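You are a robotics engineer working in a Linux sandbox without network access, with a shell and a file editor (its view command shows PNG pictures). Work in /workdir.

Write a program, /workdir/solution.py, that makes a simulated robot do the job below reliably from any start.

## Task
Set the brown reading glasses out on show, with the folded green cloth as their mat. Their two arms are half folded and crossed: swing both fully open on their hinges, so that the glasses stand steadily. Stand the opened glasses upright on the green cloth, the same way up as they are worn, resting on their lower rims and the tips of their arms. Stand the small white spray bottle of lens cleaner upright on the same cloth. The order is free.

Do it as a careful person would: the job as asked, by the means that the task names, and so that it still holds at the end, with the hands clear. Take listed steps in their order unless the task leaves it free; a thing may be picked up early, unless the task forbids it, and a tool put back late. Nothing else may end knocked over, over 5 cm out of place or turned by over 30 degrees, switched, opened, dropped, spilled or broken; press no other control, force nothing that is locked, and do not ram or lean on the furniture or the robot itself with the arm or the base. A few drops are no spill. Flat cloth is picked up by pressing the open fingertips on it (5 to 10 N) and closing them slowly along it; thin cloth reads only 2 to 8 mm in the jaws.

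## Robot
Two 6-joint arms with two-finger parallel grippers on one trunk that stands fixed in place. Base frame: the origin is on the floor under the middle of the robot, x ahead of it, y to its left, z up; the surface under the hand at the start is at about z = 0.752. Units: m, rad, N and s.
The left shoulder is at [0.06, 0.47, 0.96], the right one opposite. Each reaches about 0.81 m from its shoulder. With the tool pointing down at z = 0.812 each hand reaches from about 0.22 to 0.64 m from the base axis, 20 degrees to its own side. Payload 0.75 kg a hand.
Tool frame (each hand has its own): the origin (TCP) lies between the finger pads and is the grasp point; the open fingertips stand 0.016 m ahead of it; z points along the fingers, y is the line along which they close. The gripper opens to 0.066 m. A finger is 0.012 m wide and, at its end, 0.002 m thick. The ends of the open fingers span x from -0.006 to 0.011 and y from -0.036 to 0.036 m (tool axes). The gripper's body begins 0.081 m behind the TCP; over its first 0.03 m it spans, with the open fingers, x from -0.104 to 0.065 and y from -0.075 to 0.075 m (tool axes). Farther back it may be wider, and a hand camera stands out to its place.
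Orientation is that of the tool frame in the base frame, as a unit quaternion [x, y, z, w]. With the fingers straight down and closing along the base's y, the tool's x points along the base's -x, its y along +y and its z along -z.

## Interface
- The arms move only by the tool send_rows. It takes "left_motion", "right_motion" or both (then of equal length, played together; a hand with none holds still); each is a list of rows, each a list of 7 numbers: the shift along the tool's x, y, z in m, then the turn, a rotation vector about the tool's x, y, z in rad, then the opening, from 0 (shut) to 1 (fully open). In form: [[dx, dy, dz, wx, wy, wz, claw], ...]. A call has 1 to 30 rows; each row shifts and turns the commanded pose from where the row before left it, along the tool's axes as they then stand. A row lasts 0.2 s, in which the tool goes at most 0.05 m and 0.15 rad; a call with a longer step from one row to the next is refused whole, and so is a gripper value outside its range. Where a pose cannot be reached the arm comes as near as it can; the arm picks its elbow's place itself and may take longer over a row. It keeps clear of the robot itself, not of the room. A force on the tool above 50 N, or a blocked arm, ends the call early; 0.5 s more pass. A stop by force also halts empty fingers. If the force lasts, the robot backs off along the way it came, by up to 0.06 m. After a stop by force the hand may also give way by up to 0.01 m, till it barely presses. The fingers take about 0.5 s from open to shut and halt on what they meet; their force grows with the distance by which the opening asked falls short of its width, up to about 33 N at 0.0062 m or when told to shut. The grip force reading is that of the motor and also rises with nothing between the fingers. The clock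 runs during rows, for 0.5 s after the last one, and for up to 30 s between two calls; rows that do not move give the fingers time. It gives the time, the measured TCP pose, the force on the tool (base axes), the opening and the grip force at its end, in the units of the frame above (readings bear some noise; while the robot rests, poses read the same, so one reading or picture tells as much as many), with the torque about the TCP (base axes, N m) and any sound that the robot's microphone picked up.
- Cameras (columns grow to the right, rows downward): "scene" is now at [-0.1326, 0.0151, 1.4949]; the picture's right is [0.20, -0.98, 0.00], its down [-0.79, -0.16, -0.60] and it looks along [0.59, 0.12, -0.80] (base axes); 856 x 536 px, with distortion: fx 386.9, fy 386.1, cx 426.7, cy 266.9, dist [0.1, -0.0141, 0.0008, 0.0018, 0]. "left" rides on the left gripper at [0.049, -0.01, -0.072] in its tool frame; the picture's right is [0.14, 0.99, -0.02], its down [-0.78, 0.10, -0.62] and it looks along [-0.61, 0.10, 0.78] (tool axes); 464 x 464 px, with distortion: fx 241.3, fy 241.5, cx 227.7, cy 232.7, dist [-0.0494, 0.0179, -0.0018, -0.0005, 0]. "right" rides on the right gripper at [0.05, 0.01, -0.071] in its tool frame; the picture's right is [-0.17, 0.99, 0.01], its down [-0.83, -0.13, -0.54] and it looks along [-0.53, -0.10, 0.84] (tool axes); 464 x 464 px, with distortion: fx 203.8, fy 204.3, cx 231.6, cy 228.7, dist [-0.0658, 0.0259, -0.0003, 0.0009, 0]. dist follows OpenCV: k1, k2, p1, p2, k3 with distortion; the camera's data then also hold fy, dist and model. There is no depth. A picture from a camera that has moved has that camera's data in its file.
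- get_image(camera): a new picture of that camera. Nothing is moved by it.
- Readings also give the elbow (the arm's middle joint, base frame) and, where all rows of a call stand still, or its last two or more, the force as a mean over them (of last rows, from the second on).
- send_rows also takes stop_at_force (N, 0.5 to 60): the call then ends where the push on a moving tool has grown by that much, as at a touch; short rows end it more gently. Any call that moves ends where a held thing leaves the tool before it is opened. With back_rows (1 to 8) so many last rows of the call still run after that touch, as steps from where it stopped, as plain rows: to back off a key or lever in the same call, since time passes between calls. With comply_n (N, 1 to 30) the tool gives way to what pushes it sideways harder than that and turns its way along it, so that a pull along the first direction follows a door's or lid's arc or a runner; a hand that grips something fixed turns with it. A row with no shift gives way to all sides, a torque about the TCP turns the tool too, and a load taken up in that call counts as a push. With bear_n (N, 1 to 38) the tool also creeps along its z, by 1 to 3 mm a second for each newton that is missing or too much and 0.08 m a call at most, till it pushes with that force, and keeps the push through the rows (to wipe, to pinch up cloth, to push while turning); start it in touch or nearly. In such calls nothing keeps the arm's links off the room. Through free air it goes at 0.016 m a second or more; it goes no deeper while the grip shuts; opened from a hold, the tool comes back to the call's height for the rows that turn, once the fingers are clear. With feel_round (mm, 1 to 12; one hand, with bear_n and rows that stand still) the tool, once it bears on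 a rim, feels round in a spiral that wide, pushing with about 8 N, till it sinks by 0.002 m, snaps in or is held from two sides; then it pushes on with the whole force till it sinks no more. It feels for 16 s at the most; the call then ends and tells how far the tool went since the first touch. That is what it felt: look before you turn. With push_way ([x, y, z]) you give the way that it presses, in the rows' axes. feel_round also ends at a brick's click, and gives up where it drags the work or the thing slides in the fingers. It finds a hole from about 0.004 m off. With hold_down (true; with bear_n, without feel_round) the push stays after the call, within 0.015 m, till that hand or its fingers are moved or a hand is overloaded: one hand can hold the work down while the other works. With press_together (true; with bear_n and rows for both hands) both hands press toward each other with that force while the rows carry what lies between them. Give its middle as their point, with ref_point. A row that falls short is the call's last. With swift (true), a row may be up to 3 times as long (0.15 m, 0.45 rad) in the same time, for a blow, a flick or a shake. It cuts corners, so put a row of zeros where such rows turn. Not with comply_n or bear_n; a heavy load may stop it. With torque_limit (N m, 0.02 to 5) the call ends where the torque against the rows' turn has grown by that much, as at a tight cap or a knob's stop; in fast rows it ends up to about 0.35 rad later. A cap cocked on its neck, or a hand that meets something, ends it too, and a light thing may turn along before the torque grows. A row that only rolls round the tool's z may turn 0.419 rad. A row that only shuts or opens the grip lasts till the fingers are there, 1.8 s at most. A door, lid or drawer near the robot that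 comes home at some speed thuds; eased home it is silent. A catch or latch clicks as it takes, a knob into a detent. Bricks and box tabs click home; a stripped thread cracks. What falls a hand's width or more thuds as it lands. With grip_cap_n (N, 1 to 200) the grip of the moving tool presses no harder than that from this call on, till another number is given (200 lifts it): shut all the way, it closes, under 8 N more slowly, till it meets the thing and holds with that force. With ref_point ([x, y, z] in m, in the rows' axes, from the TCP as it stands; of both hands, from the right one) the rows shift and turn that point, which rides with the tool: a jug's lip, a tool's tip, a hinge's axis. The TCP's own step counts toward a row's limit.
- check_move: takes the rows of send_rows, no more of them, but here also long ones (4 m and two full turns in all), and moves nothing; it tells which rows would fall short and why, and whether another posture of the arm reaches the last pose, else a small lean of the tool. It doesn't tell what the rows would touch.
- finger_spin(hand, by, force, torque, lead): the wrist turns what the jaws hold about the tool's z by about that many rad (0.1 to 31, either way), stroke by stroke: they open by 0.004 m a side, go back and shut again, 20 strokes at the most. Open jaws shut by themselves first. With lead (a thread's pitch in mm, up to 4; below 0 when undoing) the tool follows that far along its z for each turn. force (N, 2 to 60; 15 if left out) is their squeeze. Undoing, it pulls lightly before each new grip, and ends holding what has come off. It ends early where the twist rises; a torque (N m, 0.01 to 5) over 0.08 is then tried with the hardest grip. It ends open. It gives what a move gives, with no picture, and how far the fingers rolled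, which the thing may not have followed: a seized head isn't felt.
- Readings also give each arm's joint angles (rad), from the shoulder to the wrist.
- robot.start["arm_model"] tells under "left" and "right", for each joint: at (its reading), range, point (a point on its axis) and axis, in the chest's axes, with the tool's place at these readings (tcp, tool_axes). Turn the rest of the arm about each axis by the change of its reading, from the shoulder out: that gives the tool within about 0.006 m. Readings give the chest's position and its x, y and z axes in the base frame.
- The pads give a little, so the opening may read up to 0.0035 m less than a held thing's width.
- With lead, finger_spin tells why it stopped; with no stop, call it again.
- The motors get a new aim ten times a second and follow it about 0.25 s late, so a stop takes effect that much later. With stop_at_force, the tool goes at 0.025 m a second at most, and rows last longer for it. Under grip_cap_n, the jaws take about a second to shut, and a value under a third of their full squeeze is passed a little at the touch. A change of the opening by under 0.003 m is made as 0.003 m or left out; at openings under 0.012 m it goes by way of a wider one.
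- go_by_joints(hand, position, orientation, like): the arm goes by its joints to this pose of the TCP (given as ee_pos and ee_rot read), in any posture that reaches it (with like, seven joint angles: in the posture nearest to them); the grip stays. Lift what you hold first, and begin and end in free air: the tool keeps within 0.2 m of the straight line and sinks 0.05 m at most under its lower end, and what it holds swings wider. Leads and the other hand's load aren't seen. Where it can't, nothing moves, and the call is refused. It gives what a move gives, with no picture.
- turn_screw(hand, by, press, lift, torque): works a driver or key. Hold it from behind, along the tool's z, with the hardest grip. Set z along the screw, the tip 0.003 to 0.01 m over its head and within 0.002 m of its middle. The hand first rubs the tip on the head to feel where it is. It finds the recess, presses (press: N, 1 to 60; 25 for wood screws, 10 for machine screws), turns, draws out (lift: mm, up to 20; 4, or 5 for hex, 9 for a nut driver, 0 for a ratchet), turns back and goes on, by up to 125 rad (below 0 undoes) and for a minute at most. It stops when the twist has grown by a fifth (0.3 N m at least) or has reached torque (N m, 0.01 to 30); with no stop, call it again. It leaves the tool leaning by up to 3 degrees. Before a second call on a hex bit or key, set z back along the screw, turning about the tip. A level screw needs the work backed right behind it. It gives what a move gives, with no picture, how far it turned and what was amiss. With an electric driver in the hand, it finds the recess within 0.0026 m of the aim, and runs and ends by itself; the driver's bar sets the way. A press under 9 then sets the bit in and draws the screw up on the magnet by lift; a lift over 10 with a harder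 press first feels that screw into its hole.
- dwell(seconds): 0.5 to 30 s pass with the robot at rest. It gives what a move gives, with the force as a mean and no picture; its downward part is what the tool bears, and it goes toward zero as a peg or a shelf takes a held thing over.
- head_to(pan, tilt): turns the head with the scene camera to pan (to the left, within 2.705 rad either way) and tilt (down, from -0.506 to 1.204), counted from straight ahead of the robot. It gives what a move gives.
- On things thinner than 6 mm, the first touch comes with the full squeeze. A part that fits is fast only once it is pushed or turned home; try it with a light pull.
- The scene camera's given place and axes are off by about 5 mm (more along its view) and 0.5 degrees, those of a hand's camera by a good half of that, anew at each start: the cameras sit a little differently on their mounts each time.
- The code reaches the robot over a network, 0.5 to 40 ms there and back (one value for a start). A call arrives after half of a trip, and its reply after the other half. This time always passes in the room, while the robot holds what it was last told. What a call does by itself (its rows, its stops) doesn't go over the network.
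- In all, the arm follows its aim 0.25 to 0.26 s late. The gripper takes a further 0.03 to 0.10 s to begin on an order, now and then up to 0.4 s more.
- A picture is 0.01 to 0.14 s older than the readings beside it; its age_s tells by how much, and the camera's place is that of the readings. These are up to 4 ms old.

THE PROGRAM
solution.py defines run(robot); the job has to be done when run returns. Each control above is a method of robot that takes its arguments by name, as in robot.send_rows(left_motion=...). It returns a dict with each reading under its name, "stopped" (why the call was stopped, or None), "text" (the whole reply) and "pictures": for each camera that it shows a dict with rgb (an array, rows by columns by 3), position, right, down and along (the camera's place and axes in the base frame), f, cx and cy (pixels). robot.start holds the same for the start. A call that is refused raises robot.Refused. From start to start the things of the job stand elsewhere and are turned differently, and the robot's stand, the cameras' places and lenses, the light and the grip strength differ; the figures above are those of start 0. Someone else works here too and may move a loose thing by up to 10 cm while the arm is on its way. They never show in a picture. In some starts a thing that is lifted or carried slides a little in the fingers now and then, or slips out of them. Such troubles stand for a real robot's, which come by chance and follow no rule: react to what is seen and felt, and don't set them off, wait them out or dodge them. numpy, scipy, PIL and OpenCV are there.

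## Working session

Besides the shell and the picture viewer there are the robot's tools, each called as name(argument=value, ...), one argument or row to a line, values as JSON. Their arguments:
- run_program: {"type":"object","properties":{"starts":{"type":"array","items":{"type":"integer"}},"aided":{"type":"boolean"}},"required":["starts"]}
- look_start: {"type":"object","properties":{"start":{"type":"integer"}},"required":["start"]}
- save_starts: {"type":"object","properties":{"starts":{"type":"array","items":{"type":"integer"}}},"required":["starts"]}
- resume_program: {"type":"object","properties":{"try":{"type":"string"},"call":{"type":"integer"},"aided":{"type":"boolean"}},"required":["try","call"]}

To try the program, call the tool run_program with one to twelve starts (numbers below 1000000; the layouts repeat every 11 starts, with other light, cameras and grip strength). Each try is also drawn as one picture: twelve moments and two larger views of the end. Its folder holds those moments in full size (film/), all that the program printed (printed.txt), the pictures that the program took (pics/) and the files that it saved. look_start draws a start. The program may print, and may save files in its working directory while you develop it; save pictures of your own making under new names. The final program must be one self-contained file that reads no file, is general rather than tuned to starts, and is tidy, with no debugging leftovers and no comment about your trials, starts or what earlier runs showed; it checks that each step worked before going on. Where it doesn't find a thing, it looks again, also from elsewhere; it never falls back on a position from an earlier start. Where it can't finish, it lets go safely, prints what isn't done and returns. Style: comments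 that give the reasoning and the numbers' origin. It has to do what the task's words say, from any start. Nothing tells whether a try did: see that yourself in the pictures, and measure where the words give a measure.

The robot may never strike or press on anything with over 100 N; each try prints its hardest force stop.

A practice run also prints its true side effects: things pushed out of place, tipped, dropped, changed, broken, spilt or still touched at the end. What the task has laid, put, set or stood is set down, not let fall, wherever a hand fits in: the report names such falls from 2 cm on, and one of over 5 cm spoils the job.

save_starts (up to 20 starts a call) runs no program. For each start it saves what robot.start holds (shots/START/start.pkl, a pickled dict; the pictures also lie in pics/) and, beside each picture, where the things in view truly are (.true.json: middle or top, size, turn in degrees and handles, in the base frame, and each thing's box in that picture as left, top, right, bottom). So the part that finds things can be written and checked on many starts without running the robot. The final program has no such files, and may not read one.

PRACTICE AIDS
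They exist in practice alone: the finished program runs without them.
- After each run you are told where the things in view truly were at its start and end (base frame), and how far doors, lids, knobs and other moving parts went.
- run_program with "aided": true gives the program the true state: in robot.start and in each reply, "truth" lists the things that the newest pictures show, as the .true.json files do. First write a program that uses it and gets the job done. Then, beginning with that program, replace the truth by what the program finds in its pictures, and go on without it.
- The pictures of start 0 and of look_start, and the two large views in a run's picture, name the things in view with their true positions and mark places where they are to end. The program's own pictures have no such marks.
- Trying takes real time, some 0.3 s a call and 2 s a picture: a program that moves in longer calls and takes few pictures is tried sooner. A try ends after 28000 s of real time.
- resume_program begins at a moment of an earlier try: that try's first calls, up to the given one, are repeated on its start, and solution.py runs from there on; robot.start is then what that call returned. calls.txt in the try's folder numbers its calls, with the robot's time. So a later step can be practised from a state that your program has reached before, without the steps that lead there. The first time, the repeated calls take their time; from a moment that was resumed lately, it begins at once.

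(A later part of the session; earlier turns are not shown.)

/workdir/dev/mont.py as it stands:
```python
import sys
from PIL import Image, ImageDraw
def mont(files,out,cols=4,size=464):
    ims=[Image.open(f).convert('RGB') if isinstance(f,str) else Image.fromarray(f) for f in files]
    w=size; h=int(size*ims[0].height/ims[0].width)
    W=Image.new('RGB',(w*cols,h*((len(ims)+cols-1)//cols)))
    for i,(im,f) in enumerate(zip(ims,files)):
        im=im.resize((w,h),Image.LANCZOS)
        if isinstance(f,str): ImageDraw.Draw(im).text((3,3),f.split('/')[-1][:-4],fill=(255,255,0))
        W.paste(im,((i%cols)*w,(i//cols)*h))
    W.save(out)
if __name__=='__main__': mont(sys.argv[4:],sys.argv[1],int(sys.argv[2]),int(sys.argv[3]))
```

```bash
cd /workdir; cat > dev/p1_kin.py <<'EOF'
"""Open the reading glasses and stand them, with the spray bottle, on the green cloth."""
import itertools

import cv2
import numpy as np
from scipy.linalg import block_diag
from scipy.spatial.transform import Rotation

# ---------------------------------------------------------------- geometry
# Poses are 4 x 4 matrices in the base frame; lengths are in m, angles in rad.

DEG = np.pi / 180
UP = np.array([0.0, 0.0, 1.0])


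def unit(v):
    v = np.asarray(v, float)
    return v / (np.linalg.norm(v, axis=-1, keepdims=True) + 1e-12)


def wrap(angle):
    return (angle + np.pi) % (2 * np.pi) - np.pi


def heading(v):
    return np.arctan2(v[1], v[0])


def rot_x(a):
    c, s = np.cos(a), np.sin(a)
    return np.array([[1, 0, 0], [0, c, -s], [0, s, c]])


def rot_y(a):
    c, s = np.cos(a), np.sin(a)
    return np.array([[c, 0, s], [0, 1, 0], [-s, 0, c]])


def rot_z(a):
    c, s = np.cos(a), np.sin(a)
    return np.array([[c, -s, 0], [s, c, 0], [0, 0, 1]])


def rot_of(vector):
    return cv2.Rodrigues(np.array(vector, float))[0]


def vector_of(rot):
    return Rotation.from_matrix(rot).as_rotvec()


def pose_of(place=(0, 0, 0), rot=None):
    pose = np.eye(4)
    pose[:3, 3] = place
    if rot is not None:
        pose[:3, :3] = rot
    return pose


def nudge(six):
    """The pose for a shift and a rotation vector."""
    return pose_of(six[:3], rot_of(six[3:6]))


def inverse(pose):
    return pose_of(-pose[:3, :3].T @ pose[:3, 3], pose[:3, :3].T)


def apply(pose, points):
    return np.asarray(points) @ pose[:3, :3].T + pose[:3, 3]


def shifted(pose, by):
    return pose_of(by) @ pose


def backed(pose, distance):
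    """The tool drawn back along its fingers."""
    return pose @ pose_of([0, 0, -distance])


def line(start, end, step=0.02, turn=0.1):
    """Poses along the straight way from start (left out) to end."""
    shift, spin = end[:3, 3] - start[:3, 3], vector_of(end[:3, :3] @ start[:3, :3].T)
    count = int(max(np.linalg.norm(shift) / step, np.linalg.norm(spin) / turn)) + 1
    return [pose_of(start[:3, 3] + shift * t, rot_of(spin * t) @ start[:3, :3])
            for t in np.arange(1, count + 1) / count]


def leaning(way, lean, roll=0.0):
    """Tool axes with the fingers leaning from straight down toward the heading `way`.

    At roll 0 the hand's camera is on the underside."""
    return rot_z(way) @ rot_y(np.pi - lean) @ rot_z(roll)


# ---------------------------------------------------------------- the arms' build
# Lengths and ranges are those of robot.start["arm_model"]. The left arm counts its
# three rolling joints the other way round; with those signs undone both arms are alike.

HANDS = ("left", "right")
OTHER = {"left": "right", "right": "left"}
SHOULDER = {"left": np.array([0.06, 0.47, 0.96]), "right": np.array([0.06, -0.47, 0.96])}
JOINT_SIGNS = {"left": np.array([-1, 1, 1, -1, 1, -1]), "right": np.ones(6)}
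UPPER_ARM, FOREARM, WRIST_TO_TCP, ELBOW_CRANK = 0.3058, 0.3, 0.1998, 0.1959
FULL_GAP = 0.066
# The joints' ranges less a margin. The elbow stays short of full stretch and the wrist
# stays bent one way, because rows fall short in the singular postures.
JOINT_LOW = np.array([-2.0, -1.0, 0.55, -2.3, 0.25, -2.93])
JOINT_HIGH = np.array([2.0, 1.17, 2.7, 2.3, 2.1, 2.93])


def links(hand, q):
    """Elbow, wrist and tool pose at the joint angles q."""
    waist = rot_z(q[0])
    elbow = SHOULDER[hand] + waist @ rot_y(q[1] + ELBOW_CRANK)[:, 2] * UPPER_ARM
    forearm = waist @ rot_y(q[1] + q[2])
    wrist = elbow + forearm[:, 2] * FOREARM
    tool = forearm @ rot_z(q[3]) @ rot_y(q[4]) @ rot_z(q[5])
    return elbow, wrist, pose_of(wrist + tool[:, 2] * WRIST_TO_TCP, tool)


def tool_at(hand, q):
    return links(hand, q)[2]


def joints_for(hand, pose):
    """Joint angles for a tool pose, elbow up. Out of reach, the elbow comes out stretched."""
    arm = pose[:3, 3] - WRIST_TO_TCP * pose[:3, 2] - SHOULDER[hand]
    span = np.linalg.norm(arm)
    slope = np.arctan2(np.hypot(arm[0], arm[1]), arm[2])
    excess = UPPER_ARM ** 2 - FOREARM ** 2
    upper = slope - np.arccos(min(1.0, (span ** 2 + excess) / (2 * UPPER_ARM * span)))
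    fore = slope + np.arccos(min(1.0, (span ** 2 - excess) / (2 * FOREARM * span)))
    m = (rot_z(heading(arm)) @ rot_y(fore)).T @ pose[:3, :3]
    return np.array([heading(arm), upper - ELBOW_CRANK, fore - upper + ELBOW_CRANK,
                     np.arctan2(m[1, 2], m[0, 2]), np.arctan2(np.hypot(m[0, 2], m[1, 2]), m[2, 2]),
                     np.arctan2(m[2, 1], -m[2, 0])])


def joint_room(q):
    """How far the tightest joint is from the end of its allowed range."""
    return min((q - JOINT_LOW).min(), (JOINT_HIGH - q).min())

EOF
cat > dev/collect.py <<'EOF'
import pickle, time
class Bot:
    def __init__(s,robot):
        s.r=robot; s.last=robot.start; s.log=[]; s.truth={}; s.moves=[]
        s.cmd={h:s.pose(h) for h in HANDS}; s.note(robot.start)
    def note(s,rep):
        for x in rep.get('truth') or []: s.truth[x['name']]=x
    def pose(s,h): return pose_of(s.last[h+'_ee_pos'],Rotation.from_quat(s.last[h+'_ee_rot']).as_matrix())
    def play(s,h,poses,claw=1,**kw):
        rows=[]; c=s.cmd[h]; before=s.pose(h)
        for P in poses:
            for p in line(c,P,.045,.14):
                d=inverse(c)@p; rows.append([*map(float,d[:3,3]),*map(float,vector_of(d[:3,:3])),claw]); c=p
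        for i in range(0,len(rows),30):
            s.last=s.r.send_rows(**{h+'_motion':rows[i:i+30]},**kw)
            extra=[l for l in s.last['text'].split('\n') if not l.startswith(('left_','right_','time_s','chest','head','left joints','right joints'))]
            if s.last['stopped'] or extra: print('STOP',s.last['stopped'],extra)
        s.cmd[h]=c; s.moves.append((h,before,c,s.pose(h),s.last[h+'_wrist_force'],s.last[h+'_ft_torque']))
    def go(s,h,P,claw=1):
        a,b=joints_for(h,s.cmd[h]),joints_for(h,P); n=int(abs(a-b).max()/.11)+1
        s.play(h,[tool_at(h,a+(b-a)*t) for t in np.arange(1,n+1)/n],claw)
    def snap(s,cam,tag=''):
        rep=s.r.get_image(camera=cam); s.note(rep)
        s.log.append(dict(cam=cam,tag=tag,pic=dict(rep['pictures'][cam]),truth=dict(s.truth),read={k:v for k,v in s.last.items() if k not in('pictures','text','truth')}))
def run(robot):
    b=Bot(robot); rng=np.random.default_rng(int(robot.start['left_ee_pos'][0]*1e4))
    park={h:tool_at(h,np.array([0,-.35,1.75,0,1.55,0])) for h in HANDS}
    for h in HANDS: b.go(h,park[h])
    b.snap('scene','first')
    g=np.mean([b.truth['reading glasses'+k]['centre'] for k in ('',' left temple',' right temple') if 'reading glasses'+k in b.truth],0)
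    b.last=robot.head_to(pan=float(heading(g-[-.15,0,0])),tilt=.87); b.snap('scene','aimed')
    tg={'glasses':g,'cloth':np.array(b.truth['folded cleaning cloth']['centre']),'bottle':np.array(b.truth['spray bottle']['centre'])+[0,0,.015]}
    for h in HANDS:
        for name,t in tg.items():
            got=0
            for k in range(300):
                R=leaning(heading(t-SHOULDER[h])+rng.uniform(-.7,.7),rng.uniform(0,.95),rng.uniform(-2,2))
                d=rng.uniform(.2,.3)+(.08 if got==0 or k>150 else 0)
                P=pose_of(t-R@(np.array([.05,0,-.072])+d*unit([-.22,0,1])),R)
                if joint_room(joints_for(h,P))<0.03 or P[2,3]<g[2]+.13 or abs(P[1,3]-SHOULDER[OTHER[h]][1])<.3: continue
                b.go(h,P); b.snap(h,name); got+=1
                if got==(4 if name=='glasses' else 2): break
        b.go(h,park[h])
    pickle.dump((b.log,b.moves),open('log.pkl','wb'))
EOF
cat dev/p1_kin.py dev/collect.py > solution.py
```

```text
(no output)
```

run_program(
  starts=[20,24,26,27,29,9],
  aided=true,
)

```text
start 20: the program ran to its end; ended at 89 s after 41 calls; force stops 0; side effects: none; picture: runs/003_start20/film.png
truly, at the start (base frame, m): reading glasses left temple middle [0.477, -0.058, 0.734], turned to 41.3 degrees (shut 84.0, open 0.0); reading glasses right temple middle [0.504, -0.058, 0.734], turned to 35.7 degrees (shut 88.0, open 0.0); reading glasses middle [0.476, 0.006, 0.735], turned -170.0 degrees; folded cleaning cloth middle [0.294, 0.175, 0.721]; spray bottle middle [0.488, 0.143, 0.753], turned -88.0 degrees; spray cap middle [0.488, 0.143, 0.808], turned -88.0 degrees; spray pump middle [0.488, 0.143, 0.761], turned -88.0 degrees; cleaner lid middle [0.542, -0.37, 0.802], turned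 to -0.0 degrees (shut 0.0, open 98.0); lens brush middle [0.591, -0.201, 0.719], turned -72.0 degrees; ultrasonic cleaner middle [0.532, -0.371, 0.753], turned -86.0 degrees; grey sunglasses middle [0.614, 0.24, 0.729], turned -95.0 degrees; cleaner start button middle [0.488, -0.432, 0.793], slid to -0.0 (shut 0.0, open 0.001); blue glasses case middle [0.608, 0.241, 0.723], turned -94.0 degrees; thumb stick middle [0.667, -0.054, 0.764], turned to -0.0 degrees (shut 0.0, open 20.0); blue glasses case lid middle [0.658, 0.238, 0.759], turned to 100.0 degrees (shut 0.0, open 100.0); lower controller button middle [0.683, -0.07, 0.758], slid to -0.0 (shut 0.0, open 0.001)
truly, at the end (base frame, m): reading glasses left temple middle [0.477, -0.058, 0.734], turned to 41.3 degrees (shut 84.0, open 0.0); reading glasses right temple middle [0.504, -0.058, 0.734], turned to 35.7 degrees (shut 88.0, open 0.0); reading glasses middle [0.476, 0.006, 0.735], turned -170.0 degrees; folded cleaning cloth middle [0.294, 0.175, 0.721]; spray bottle middle [0.488, 0.143, 0.753], turned -88.0 degrees; cleaner start button middle [0.488, -0.432, 0.793], slid to -0.0 (shut 0.0, open 0.001); refill cap middle [0.481, -0.611, 0.806], turned -74.0 degrees; cleaner lid middle [0.542, -0.37, 0.802], turned to -0.0 degrees (shut 0.0, open 98.0); keyboard middle [0.72, -0.424, 0.99], turned -84.0 degrees; refill bottle middle [0.481, -0.611, 0.762], turned -74.0 degrees; ultrasonic cleaner middle [0.532, -0.371, 0.753], turned -86.0 degrees; brown glasses case lid middle [0.593, 0.582, 0.761], turned to 94.0 degrees (shut 0.0, open 94.0); silver sunglasses middle [0.556, 0.571, 0.73], turned -72.0 degrees
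truly, parts that move: reading glasses left temple turns from 84 (shut) to 0 (open) degrees: 41.3 at the start, 41.3 to 41.3 on the way, 41.3 at the end; reading glasses right temple turns from 88 (shut) to 0 (open) degrees: 35.7 at the start, 35.7 to 35.7 on the way, 35.7 at the end; cleaner lid turns from 0 (shut) to 98 (open) degrees: -0 at the start, -0 to -0 on the way, -0 at the end; cleaner start button slides from 0 (shut) to 1 (open) mm: -0 at the start, -0 to -0 on the way, -0 at the end; thumb stick turns from 0 (shut) to 20 (open) degrees: -0 at the start, -0 to -0 on the way, -0 at the end; blue glasses case lid turns from 0 (shut) to 100 (open) degrees: 100 at the start, 100 to 100 on the way, 100 at the end; lower controller button slides from 0 (shut) to 1 (open) mm: -0 at the start, -0 to -0 on the way, -0 at the end; brown glasses case lid turns from 0 (shut) to 94 (open) degrees: 94 at the start, 94 to 94 on the way, 94 at the end

start 24: the program ran to its end; ended at 99 s after 42 calls; force stops 0; side effects: none; picture: runs/003_start24/film.png
truly, at the start (base frame, m): reading glasses left temple middle [0.474, -0.133, 0.704], turned to 34.6 degrees (shut 84.0, open 0.0); reading glasses right temple middle [0.503, -0.129, 0.705], turned to 40.4 degrees (shut 88.0, open 0.0); reading glasses middle [0.494, -0.064, 0.705], turned 178.0 degrees; folded cleaning cloth middle [0.292, 0.019, 0.691]; spray bottle middle [0.53, 0.074, 0.722], turned -113.0 degrees; cleaner lid middle [0.498, -0.426, 0.768], turned to -0.0 degrees (shut 0.0, open 98.0); spray cap middle [0.53, 0.074, 0.774], turned -113.0 degrees; lens brush middle [0.491, -0.211, 0.689], turned 16.0 degrees; cleaner start button middle [0.439, -0.478, 0.76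], slid to -0.0 (shut 0.0, open 0.001); ultrasonic cleaner middle [0.488, -0.425, 0.722], turned -93.0 degrees; spray pump middle [0.53, 0.074, 0.729], turned -113.0 degrees; game controller middle [0.64, -0.204, 0.706], turned -134.0 degrees; thumb stick middle [0.678, -0.219, 0.732], turned to 0.0 degrees (shut 0.0, open 20.0); keyboard middle [0.66, -0.498, 0.949], turned -91.0 degrees; refill cap middle [0.437, -0.639, 0.779], turned -49.0 degrees; grey sunglasses middle [0.64, 0.146, 0.699], turned -102.0 degrees
truly, at the end (base frame, m): reading glasses left temple middle [0.474, -0.133, 0.704], turned to 34.6 degrees (shut 84.0, open 0.0); reading glasses right temple middle [0.503, -0.129, 0.705], turned to 40.4 degrees (shut 88.0, open 0.0); reading glasses middle [0.494, -0.064, 0.705], turned 178.0 degrees; folded cleaning cloth middle [0.292, 0.019, 0.691]; spray bottle middle [0.53, 0.074, 0.722], turned -113.0 degrees; keyboard middle [0.66, -0.498, 0.949], turned -91.0 degrees; cleaner start button middle [0.439, -0.478, 0.76], slid to -0.0 (shut 0.0, open 0.001); cleaner lid middle [0.498, -0.426, 0.768], turned to -0.0 degrees (shut 0.0, open 98.0); refill cap middle [0.437, -0.639, 0.779], turned -49.0 degrees; ultrasonic cleaner middle [0.488, -0.425, 0.722], turned -93.0 degrees; refill bottle middle [0.437, -0.639, 0.733], turned -49.0 degrees; monitor power button middle [0.762, -0.341, 1.029], slid to -0.0 (shut 0.0, open 0.001)
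truly, parts that move: reading glasses left temple turns from 84 (shut) to 0 (open) degrees: 34.6 at the start, 34.6 to 34.6 on the way, 34.6 at the end; reading glasses right temple turns from 88 (shut) to 0 (open) degrees: 40.4 at the start, 40.4 to 40.4 on the way, 40.4 at the end; cleaner lid turns from 0 (shut) to 98 (open) degrees: -0 at the start, -0 to -0 on the way, -0 at the end; cleaner start button slides from 0 (shut) to 1 (open) mm: -0 at the start, -0 to -0 on the way, -0 at the end; thumb stick turns from 0 (shut) to 20 (open) degrees: 0 at the start, 0 to 0 on the way, 0 at the end; blue glasses case lid turns from 0 (shut) to 100 (open) degrees: 100 at the start, 100 to 100 on the way, 100 at the end; spray button slides from 0 (shut) to 4 (open) mm: -0 at the start, -0 to -0 on the way, -0 at the end; lower controller button slides from 0 (shut) to 1 (open) mm: -0 at the start, -0 to -0 on the way, -0 at the end

start 26: the program ran to its end; ended at 84 s after 41 calls; force stops 0; side effects: none; picture: runs/003_start26/film.png
truly, at the start (base frame, m): reading glasses left temple middle [0.486, -0.035, 0.714], turned to 41.7 degrees (shut 84.0, open 0.0); reading glasses right temple middle [0.51, -0.035, 0.714], turned to 35.9 degrees (shut 88.0, open 0.0); reading glasses middle [0.483, 0.022, 0.714], turned -168.0 degrees; folded cleaning cloth middle [0.281, 0.071, 0.703]; spray bottle middle [0.526, 0.144, 0.734], turned -114.0 degrees; spray cap middle [0.526, 0.144, 0.787], turned -114.0 degrees; spray pump middle [0.526, 0.144, 0.741], turned -114.0 degrees; cleaner lid middle [0.526, -0.358, 0.781], turned to -0.0 degrees (shut 0.0, open 98.0); cleaner start button middle [0.468, -0.413, 0.773], slid to -0.0 (shut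 0.0, open 0.001); ultrasonic cleaner middle [0.516, -0.358, 0.734], turned -91.0 degrees; lens brush middle [0.557, -0.144, 0.701], turned 31.0 degrees; grey sunglasses middle [0.653, 0.225, 0.711], turned -100.0 degrees; blue glasses case middle [0.647, 0.227, 0.705], turned -99.0 degrees; blue glasses case lid middle [0.695, 0.219, 0.74], turned to 100.0 degrees (shut 0.0, open 100.0); monitor power button middle [0.791, -0.265, 1.045], slid to -0.0 (shut 0.0, open 0.001); keyboard middle [0.708, -0.458, 0.964], turned -91.0 degrees
truly, at the end (base frame, m): reading glasses left temple middle [0.486, -0.035, 0.714], turned to 41.7 degrees (shut 84.0, open 0.0); reading glasses right temple middle [0.51, -0.035, 0.714], turned to 35.9 degrees (shut 88.0, open 0.0); reading glasses middle [0.483, 0.022, 0.714], turned -168.0 degrees; folded cleaning cloth middle [0.281, 0.071, 0.703]; spray bottle middle [0.526, 0.144, 0.734], turned -114.0 degrees; refill cap middle [0.446, -0.604, 0.788], turned -80.0 degrees; cleaner start button middle [0.468, -0.413, 0.773], slid to -0.0 (shut 0.0, open 0.001); keyboard middle [0.708, -0.458, 0.964], turned -91.0 degrees; cleaner lid middle [0.526, -0.358, 0.781], turned to -0.0 degrees (shut 0.0, open 98.0); refill bottle middle [0.446, -0.604, 0.744], turned -80.0 degrees; ultrasonic cleaner middle [0.516, -0.358, 0.734], turned -91.0 degrees
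truly, parts that move: reading glasses left temple turns from 84 (shut) to 0 (open) degrees: 41.7 at the start, 41.7 to 41.7 on the way, 41.7 at the end; reading glasses right temple turns from 88 (shut) to 0 (open) degrees: 35.9 at the start, 35.9 to 35.9 on the way, 35.9 at the end; cleaner lid turns from 0 (shut) to 98 (open) degrees: -0 at the start, -0 to -0 on the way, -0 at the end; cleaner start button slides from 0 (shut) to 1 (open) mm: -0 at the start, -0 to -0 on the way, -0 at the end; blue glasses case lid turns from 0 (shut) to 100 (open) degrees: 100 at the start, 100 to 100 on the way, 100 at the end; monitor power button slides from 0 (shut) to 1 (open) mm: -0 at the start, -0 to -0 on the way, -0 at the end; thumb stick turns from 0 (shut) to 20 (open) degrees: 0 at the start, 0 to 0 on the way, 0 at the end; volume down button slides from 0 (shut) to 1 (open) mm: -0 at the start, -0 to -0 on the way, -0 at the end

start 27: the program ran to its end; ended at 77 s after 40 calls; force stops 0; side effects: none; picture: runs/003_start27/film.png
truly, at the start (base frame, m): reading glasses left temple middle [0.539, -0.183, 0.814], turned to 42.0 degrees (shut 84.0, open 0.0); reading glasses right temple middle [0.534, -0.211, 0.814], turned to 36.4 degrees (shut 88.0, open 0.0); reading glasses middle [0.607, -0.19, 0.814], turned 93.0 degrees; folded cleaning cloth middle [0.372, 0.058, 0.8]; spray bottle middle [0.63, -0.056, 0.835], turned -110.0 degrees; spray cap middle [0.63, -0.056, 0.894], turned -110.0 degrees; spray pump middle [0.63, -0.056, 0.843], turned -110.0 degrees; cleaner lid middle [0.589, -0.595, 0.887], turned to -0.0 degrees (shut 0.0, open 98.0); lens brush middle [0.641, -0.428, 0.798], turned -12.0 degrees; cleaner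 start button middle [0.52, -0.653, 0.878], slid to -0.0 (shut 0.0, open 0.002); ultrasonic cleaner middle [0.578, -0.595, 0.834], turned -94.0 degrees; game controller middle [0.748, -0.269, 0.816], turned -116.0 degrees
truly, at the end (base frame, m): reading glasses left temple middle [0.539, -0.183, 0.814], turned to 42.0 degrees (shut 84.0, open 0.0); reading glasses right temple middle [0.534, -0.211, 0.814], turned to 36.4 degrees (shut 88.0, open 0.0); reading glasses middle [0.607, -0.19, 0.814], turned 93.0 degrees; folded cleaning cloth middle [0.372, 0.058, 0.8]; spray bottle middle [0.63, -0.056, 0.835], turned -110.0 degrees; cleaner start button middle [0.52, -0.653, 0.878], slid to -0.0 (shut 0.0, open 0.002); cleaner lid middle [0.589, -0.595, 0.887], turned to -0.0 degrees (shut 0.0, open 98.0); ultrasonic cleaner middle [0.578, -0.595, 0.834], turned -94.0 degrees; lens brush middle [0.641, -0.428, 0.798], turned -12.0 degrees
truly, parts that move: reading glasses left temple turns from 84 (shut) to 0 (open) degrees: 42 at the start, 42 to 42 on the way, 42 at the end; reading glasses right temple turns from 88 (shut) to 0 (open) degrees: 36.4 at the start, 36.4 to 36.4 on the way, 36.4 at the end; cleaner lid turns from 0 (shut) to 98 (open) degrees: -0 at the start, -0 to -0 on the way, -0 at the end; cleaner start button slides from 0 (shut) to 2 (open) mm: -0 at the start, -0 to -0 on the way, -0 at the end; blue glasses case lid turns from 0 (shut) to 100 (open) degrees: 100 at the start, 100 to 100 on the way, 100 at the end; thumb stick turns from 0 (shut) to 20 (open) degrees: 0 at the start, 0 to 0 on the way, 0 at the end; grey sunglasses right temple turns from 88 (shut) to 0 (open) degrees: 88.4 at the start, 88.4 to 88.4 on the way, 88.4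 at the end; grey sunglasses left temple turns from 84 (shut) to 0 (open) degrees: 83.5 at the start, 83.5 to 83.5 on the way, 83.5 at the end

start 29: the program ran to its end; ended at 50 s after 31 calls; force stops 0; side effects: none; picture: runs/003_start29/film.png
truly, at the start (base frame, m): reading glasses left temple middle [0.621, -0.327, 0.801], turned to 41.4 degrees (shut 84.0, open 0.0); reading glasses right temple middle [0.594, -0.323, 0.801], turned to 35.6 degrees (shut 88.0, open 0.0); reading glasses middle [0.615, -0.392, 0.802], turned 3.0 degrees; folded cleaning cloth middle [0.391, -0.152, 0.789]; spray bottle middle [0.617, -0.219, 0.824], turned -119.0 degrees; spray cap middle [0.617, -0.219, 0.883], turned -119.0 degrees; spray pump middle [0.617, -0.219, 0.832], turned -119.0 degrees; grey sunglasses middle [0.726, -0.124, 0.797], turned -101.0 degrees; blue glasses case middle [0.719, -0.122, 0.791], turned -100.0 degrees; thumb stick middle [0.767, -0.456, 0.835], turned to 0.0 degrees (shut 0.0, open 20.0); lens brush middle [0.67, -0.597, 0.787], turned 15.0 degrees; game controller middle [0.727, -0.48, 0.805], turned -82.0 degrees
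truly, at the end (base frame, m): reading glasses left temple middle [0.621, -0.327, 0.801], turned to 41.4 degrees (shut 84.0, open 0.0); reading glasses right temple middle [0.594, -0.323, 0.801], turned to 35.6 degrees (shut 88.0, open 0.0); reading glasses middle [0.615, -0.392, 0.802], turned 3.0 degrees; folded cleaning cloth middle [0.391, -0.152, 0.789]; spray bottle middle [0.617, -0.219, 0.824], turned -119.0 degrees; spray cap middle [0.617, -0.219, 0.883], turned -119.0 degrees; spray pump middle [0.617, -0.219, 0.832], turned -119.0 degrees; cleaner lid middle [0.574, -0.771, 0.876], turned to -0.0 degrees (shut 0.0, open 98.0)
truly, parts that move: reading glasses left temple turns from 84 (shut) to 0 (open) degrees: 41.4 at the start, 41.4 to 41.4 on the way, 41.4 at the end; reading glasses right temple turns from 88 (shut) to 0 (open) degrees: 35.6 at the start, 35.6 to 35.6 on the way, 35.6 at the end; thumb stick turns from 0 (shut) to 20 (open) degrees: 0 at the start, 0 to 0 on the way, 0 at the end; cleaner lid turns from 0 (shut) to 98 (open) degrees: -0 at the start, -0 to -0 on the way, -0 at the end; blue glasses case lid turns from 0 (shut) to 100 (open) degrees: 100 at the start, 100 to 100 on the way, 100 at the end; black glasses case lid turns from 0 (shut) to 90 (open) degrees: 90 at the start, 90 to 90 on the way, 90 at the end; grey sunglasses right temple turns from 88 (shut) to 0 (open) degrees: 88.4 at the start, 88.4 to 88.4 on the way, 88.4 at the end; grey sunglasses left temple turns from 84 (shut) to 0 (open) degrees: 83.5 at the start, 83.5 to 83.5 on the way, 83.5 at the end

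start 9: the program ran to its end; ended at 66 s after 39 calls; force stops 0; side effects: none; picture: runs/003_start9/film.png
truly, at the start (base frame, m): reading glasses left temple middle [0.471, -0.064, 0.762], turned to 33.8 degrees (shut 84.0, open 0.0); reading glasses right temple middle [0.498, -0.052, 0.762], turned to 41.3 degrees (shut 88.0, open 0.0); reading glasses middle [0.475, 0.01, 0.762], turned -169.0 degrees; folded cleaning cloth middle [0.285, 0.186, 0.748]; spray bottle middle [0.487, 0.153, 0.782], turned -88.0 degrees; spray cap middle [0.487, 0.153, 0.838], turned -88.0 degrees; spray pump middle [0.487, 0.153, 0.79], turned -88.0 degrees; grey sunglasses middle [0.617, 0.253, 0.757], turned -95.0 degrees; blue glasses case middle [0.61, 0.254, 0.75], turned -94.0 degrees; blue glasses case lid middle [0.663, 0.251, 0.788], turned to 100.0 degrees (shut 0.0, open 100.0); cleaner lid middle [0.543, -0.379, 0.832], turned to -0.0 degrees (shut 0.0, open 98.0); lens brush middle [0.593, -0.203, 0.747], turned -72.0 degrees; cleaner start button middle [0.486, -0.444, 0.823], slid to -0.0 (shut 0.0, open 0.002); ultrasonic cleaner middle [0.532, -0.38, 0.781], turned -86.0 degrees
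truly, at the end (base frame, m): reading glasses left temple middle [0.471, -0.064, 0.762], turned to 33.8 degrees (shut 84.0, open 0.0); reading glasses right temple middle [0.498, -0.052, 0.762], turned to 41.3 degrees (shut 88.0, open 0.0); reading glasses middle [0.475, 0.01, 0.762], turned -169.0 degrees; folded cleaning cloth middle [0.285, 0.186, 0.748]; spray bottle middle [0.487, 0.153, 0.782], turned -88.0 degrees; cleaner start button middle [0.486, -0.444, 0.823], slid to -0.0 (shut 0.0, open 0.002); refill cap middle [0.481, -0.63, 0.837], turned -74.0 degrees; cleaner lid middle [0.543, -0.379, 0.832], turned to -0.0 degrees (shut 0.0, open 98.0); refill bottle middle [0.481, -0.63, 0.791], turned -74.0 degrees; keyboard middle [0.727, -0.435, 1.027], turned -84.0 degrees; ultrasonic cleaner middle [0.532, -0.38, 0.781], turned -86.0 degrees; silver sunglasses middle [0.557, 0.597, 0.757], turned -72.0 degrees; brown glasses case lid middle [0.596, 0.608, 0.79], turned to 94.0 degrees (shut 0.0, open 94.0); brown glasses case middle [0.55, 0.594, 0.75], turned -73.0 degrees; spray cap middle [0.487, 0.153, 0.838], turned -88.0 degrees
truly, parts that move: reading glasses left temple turns from 84 (shut) to 0 (open) degrees: 33.8 at the start, 33.8 to 33.8 on the way, 33.8 at the end; reading glasses right temple turns from 88 (shut) to 0 (open) degrees: 41.3 at the start, 41.3 to 41.3 on the way, 41.3 at the end; blue glasses case lid turns from 0 (shut) to 100 (open) degrees: 100 at the start, 100 to 100 on the way, 100 at the end; cleaner lid turns from 0 (shut) to 98 (open) degrees: -0 at the start, -0 to -0 on the way, -0 at the end; cleaner start button slides from 0 (shut) to 2 (open) mm: -0 at the start, -0 to -0 on the way, -0 at the end; brown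 glasses case lid turns from 0 (shut) to 94 (open) degrees: 94 at the start, 94 to 94 on the way, 94 at the end; grey sunglasses right temple turns from 88 (shut) to 0 (open) degrees: 88.5 at the start, 88.5 to 88.5 on the way, 88.5 at the end; grey sunglasses left temple turns from 84 (shut) to 0 (open) degrees: 83.5 at the start, 83.5 to 83.5 on the way, 83.5 at the end
```

```bash
cd /workdir; cat runs/003*/printed.txt | cut -c1-200 | head; cat > dev/t2.py <<'EOF'
import sys,pickle,glob,numpy as np; sys.path.insert(0,'dev')
from mont import mont
ims=[]
for f in sorted(glob.glob('runs/003*/log.pkl')):
    log,_=pickle.load(open(f,'rb'))
    c=[e for e in log if e['tag']=='cloth']; b=[e for e in log if e['tag']=='bottle']
    for e in c[1:4]+b[:2]: ims.append((255*(e['pic']['rgb'][0:280,92:372]/255.)**.8).astype('uint8'))
mont(ims[:25],'v/a.png',5,300)
EOF
python3 dev/t2.py
```

```text
(no output)
```

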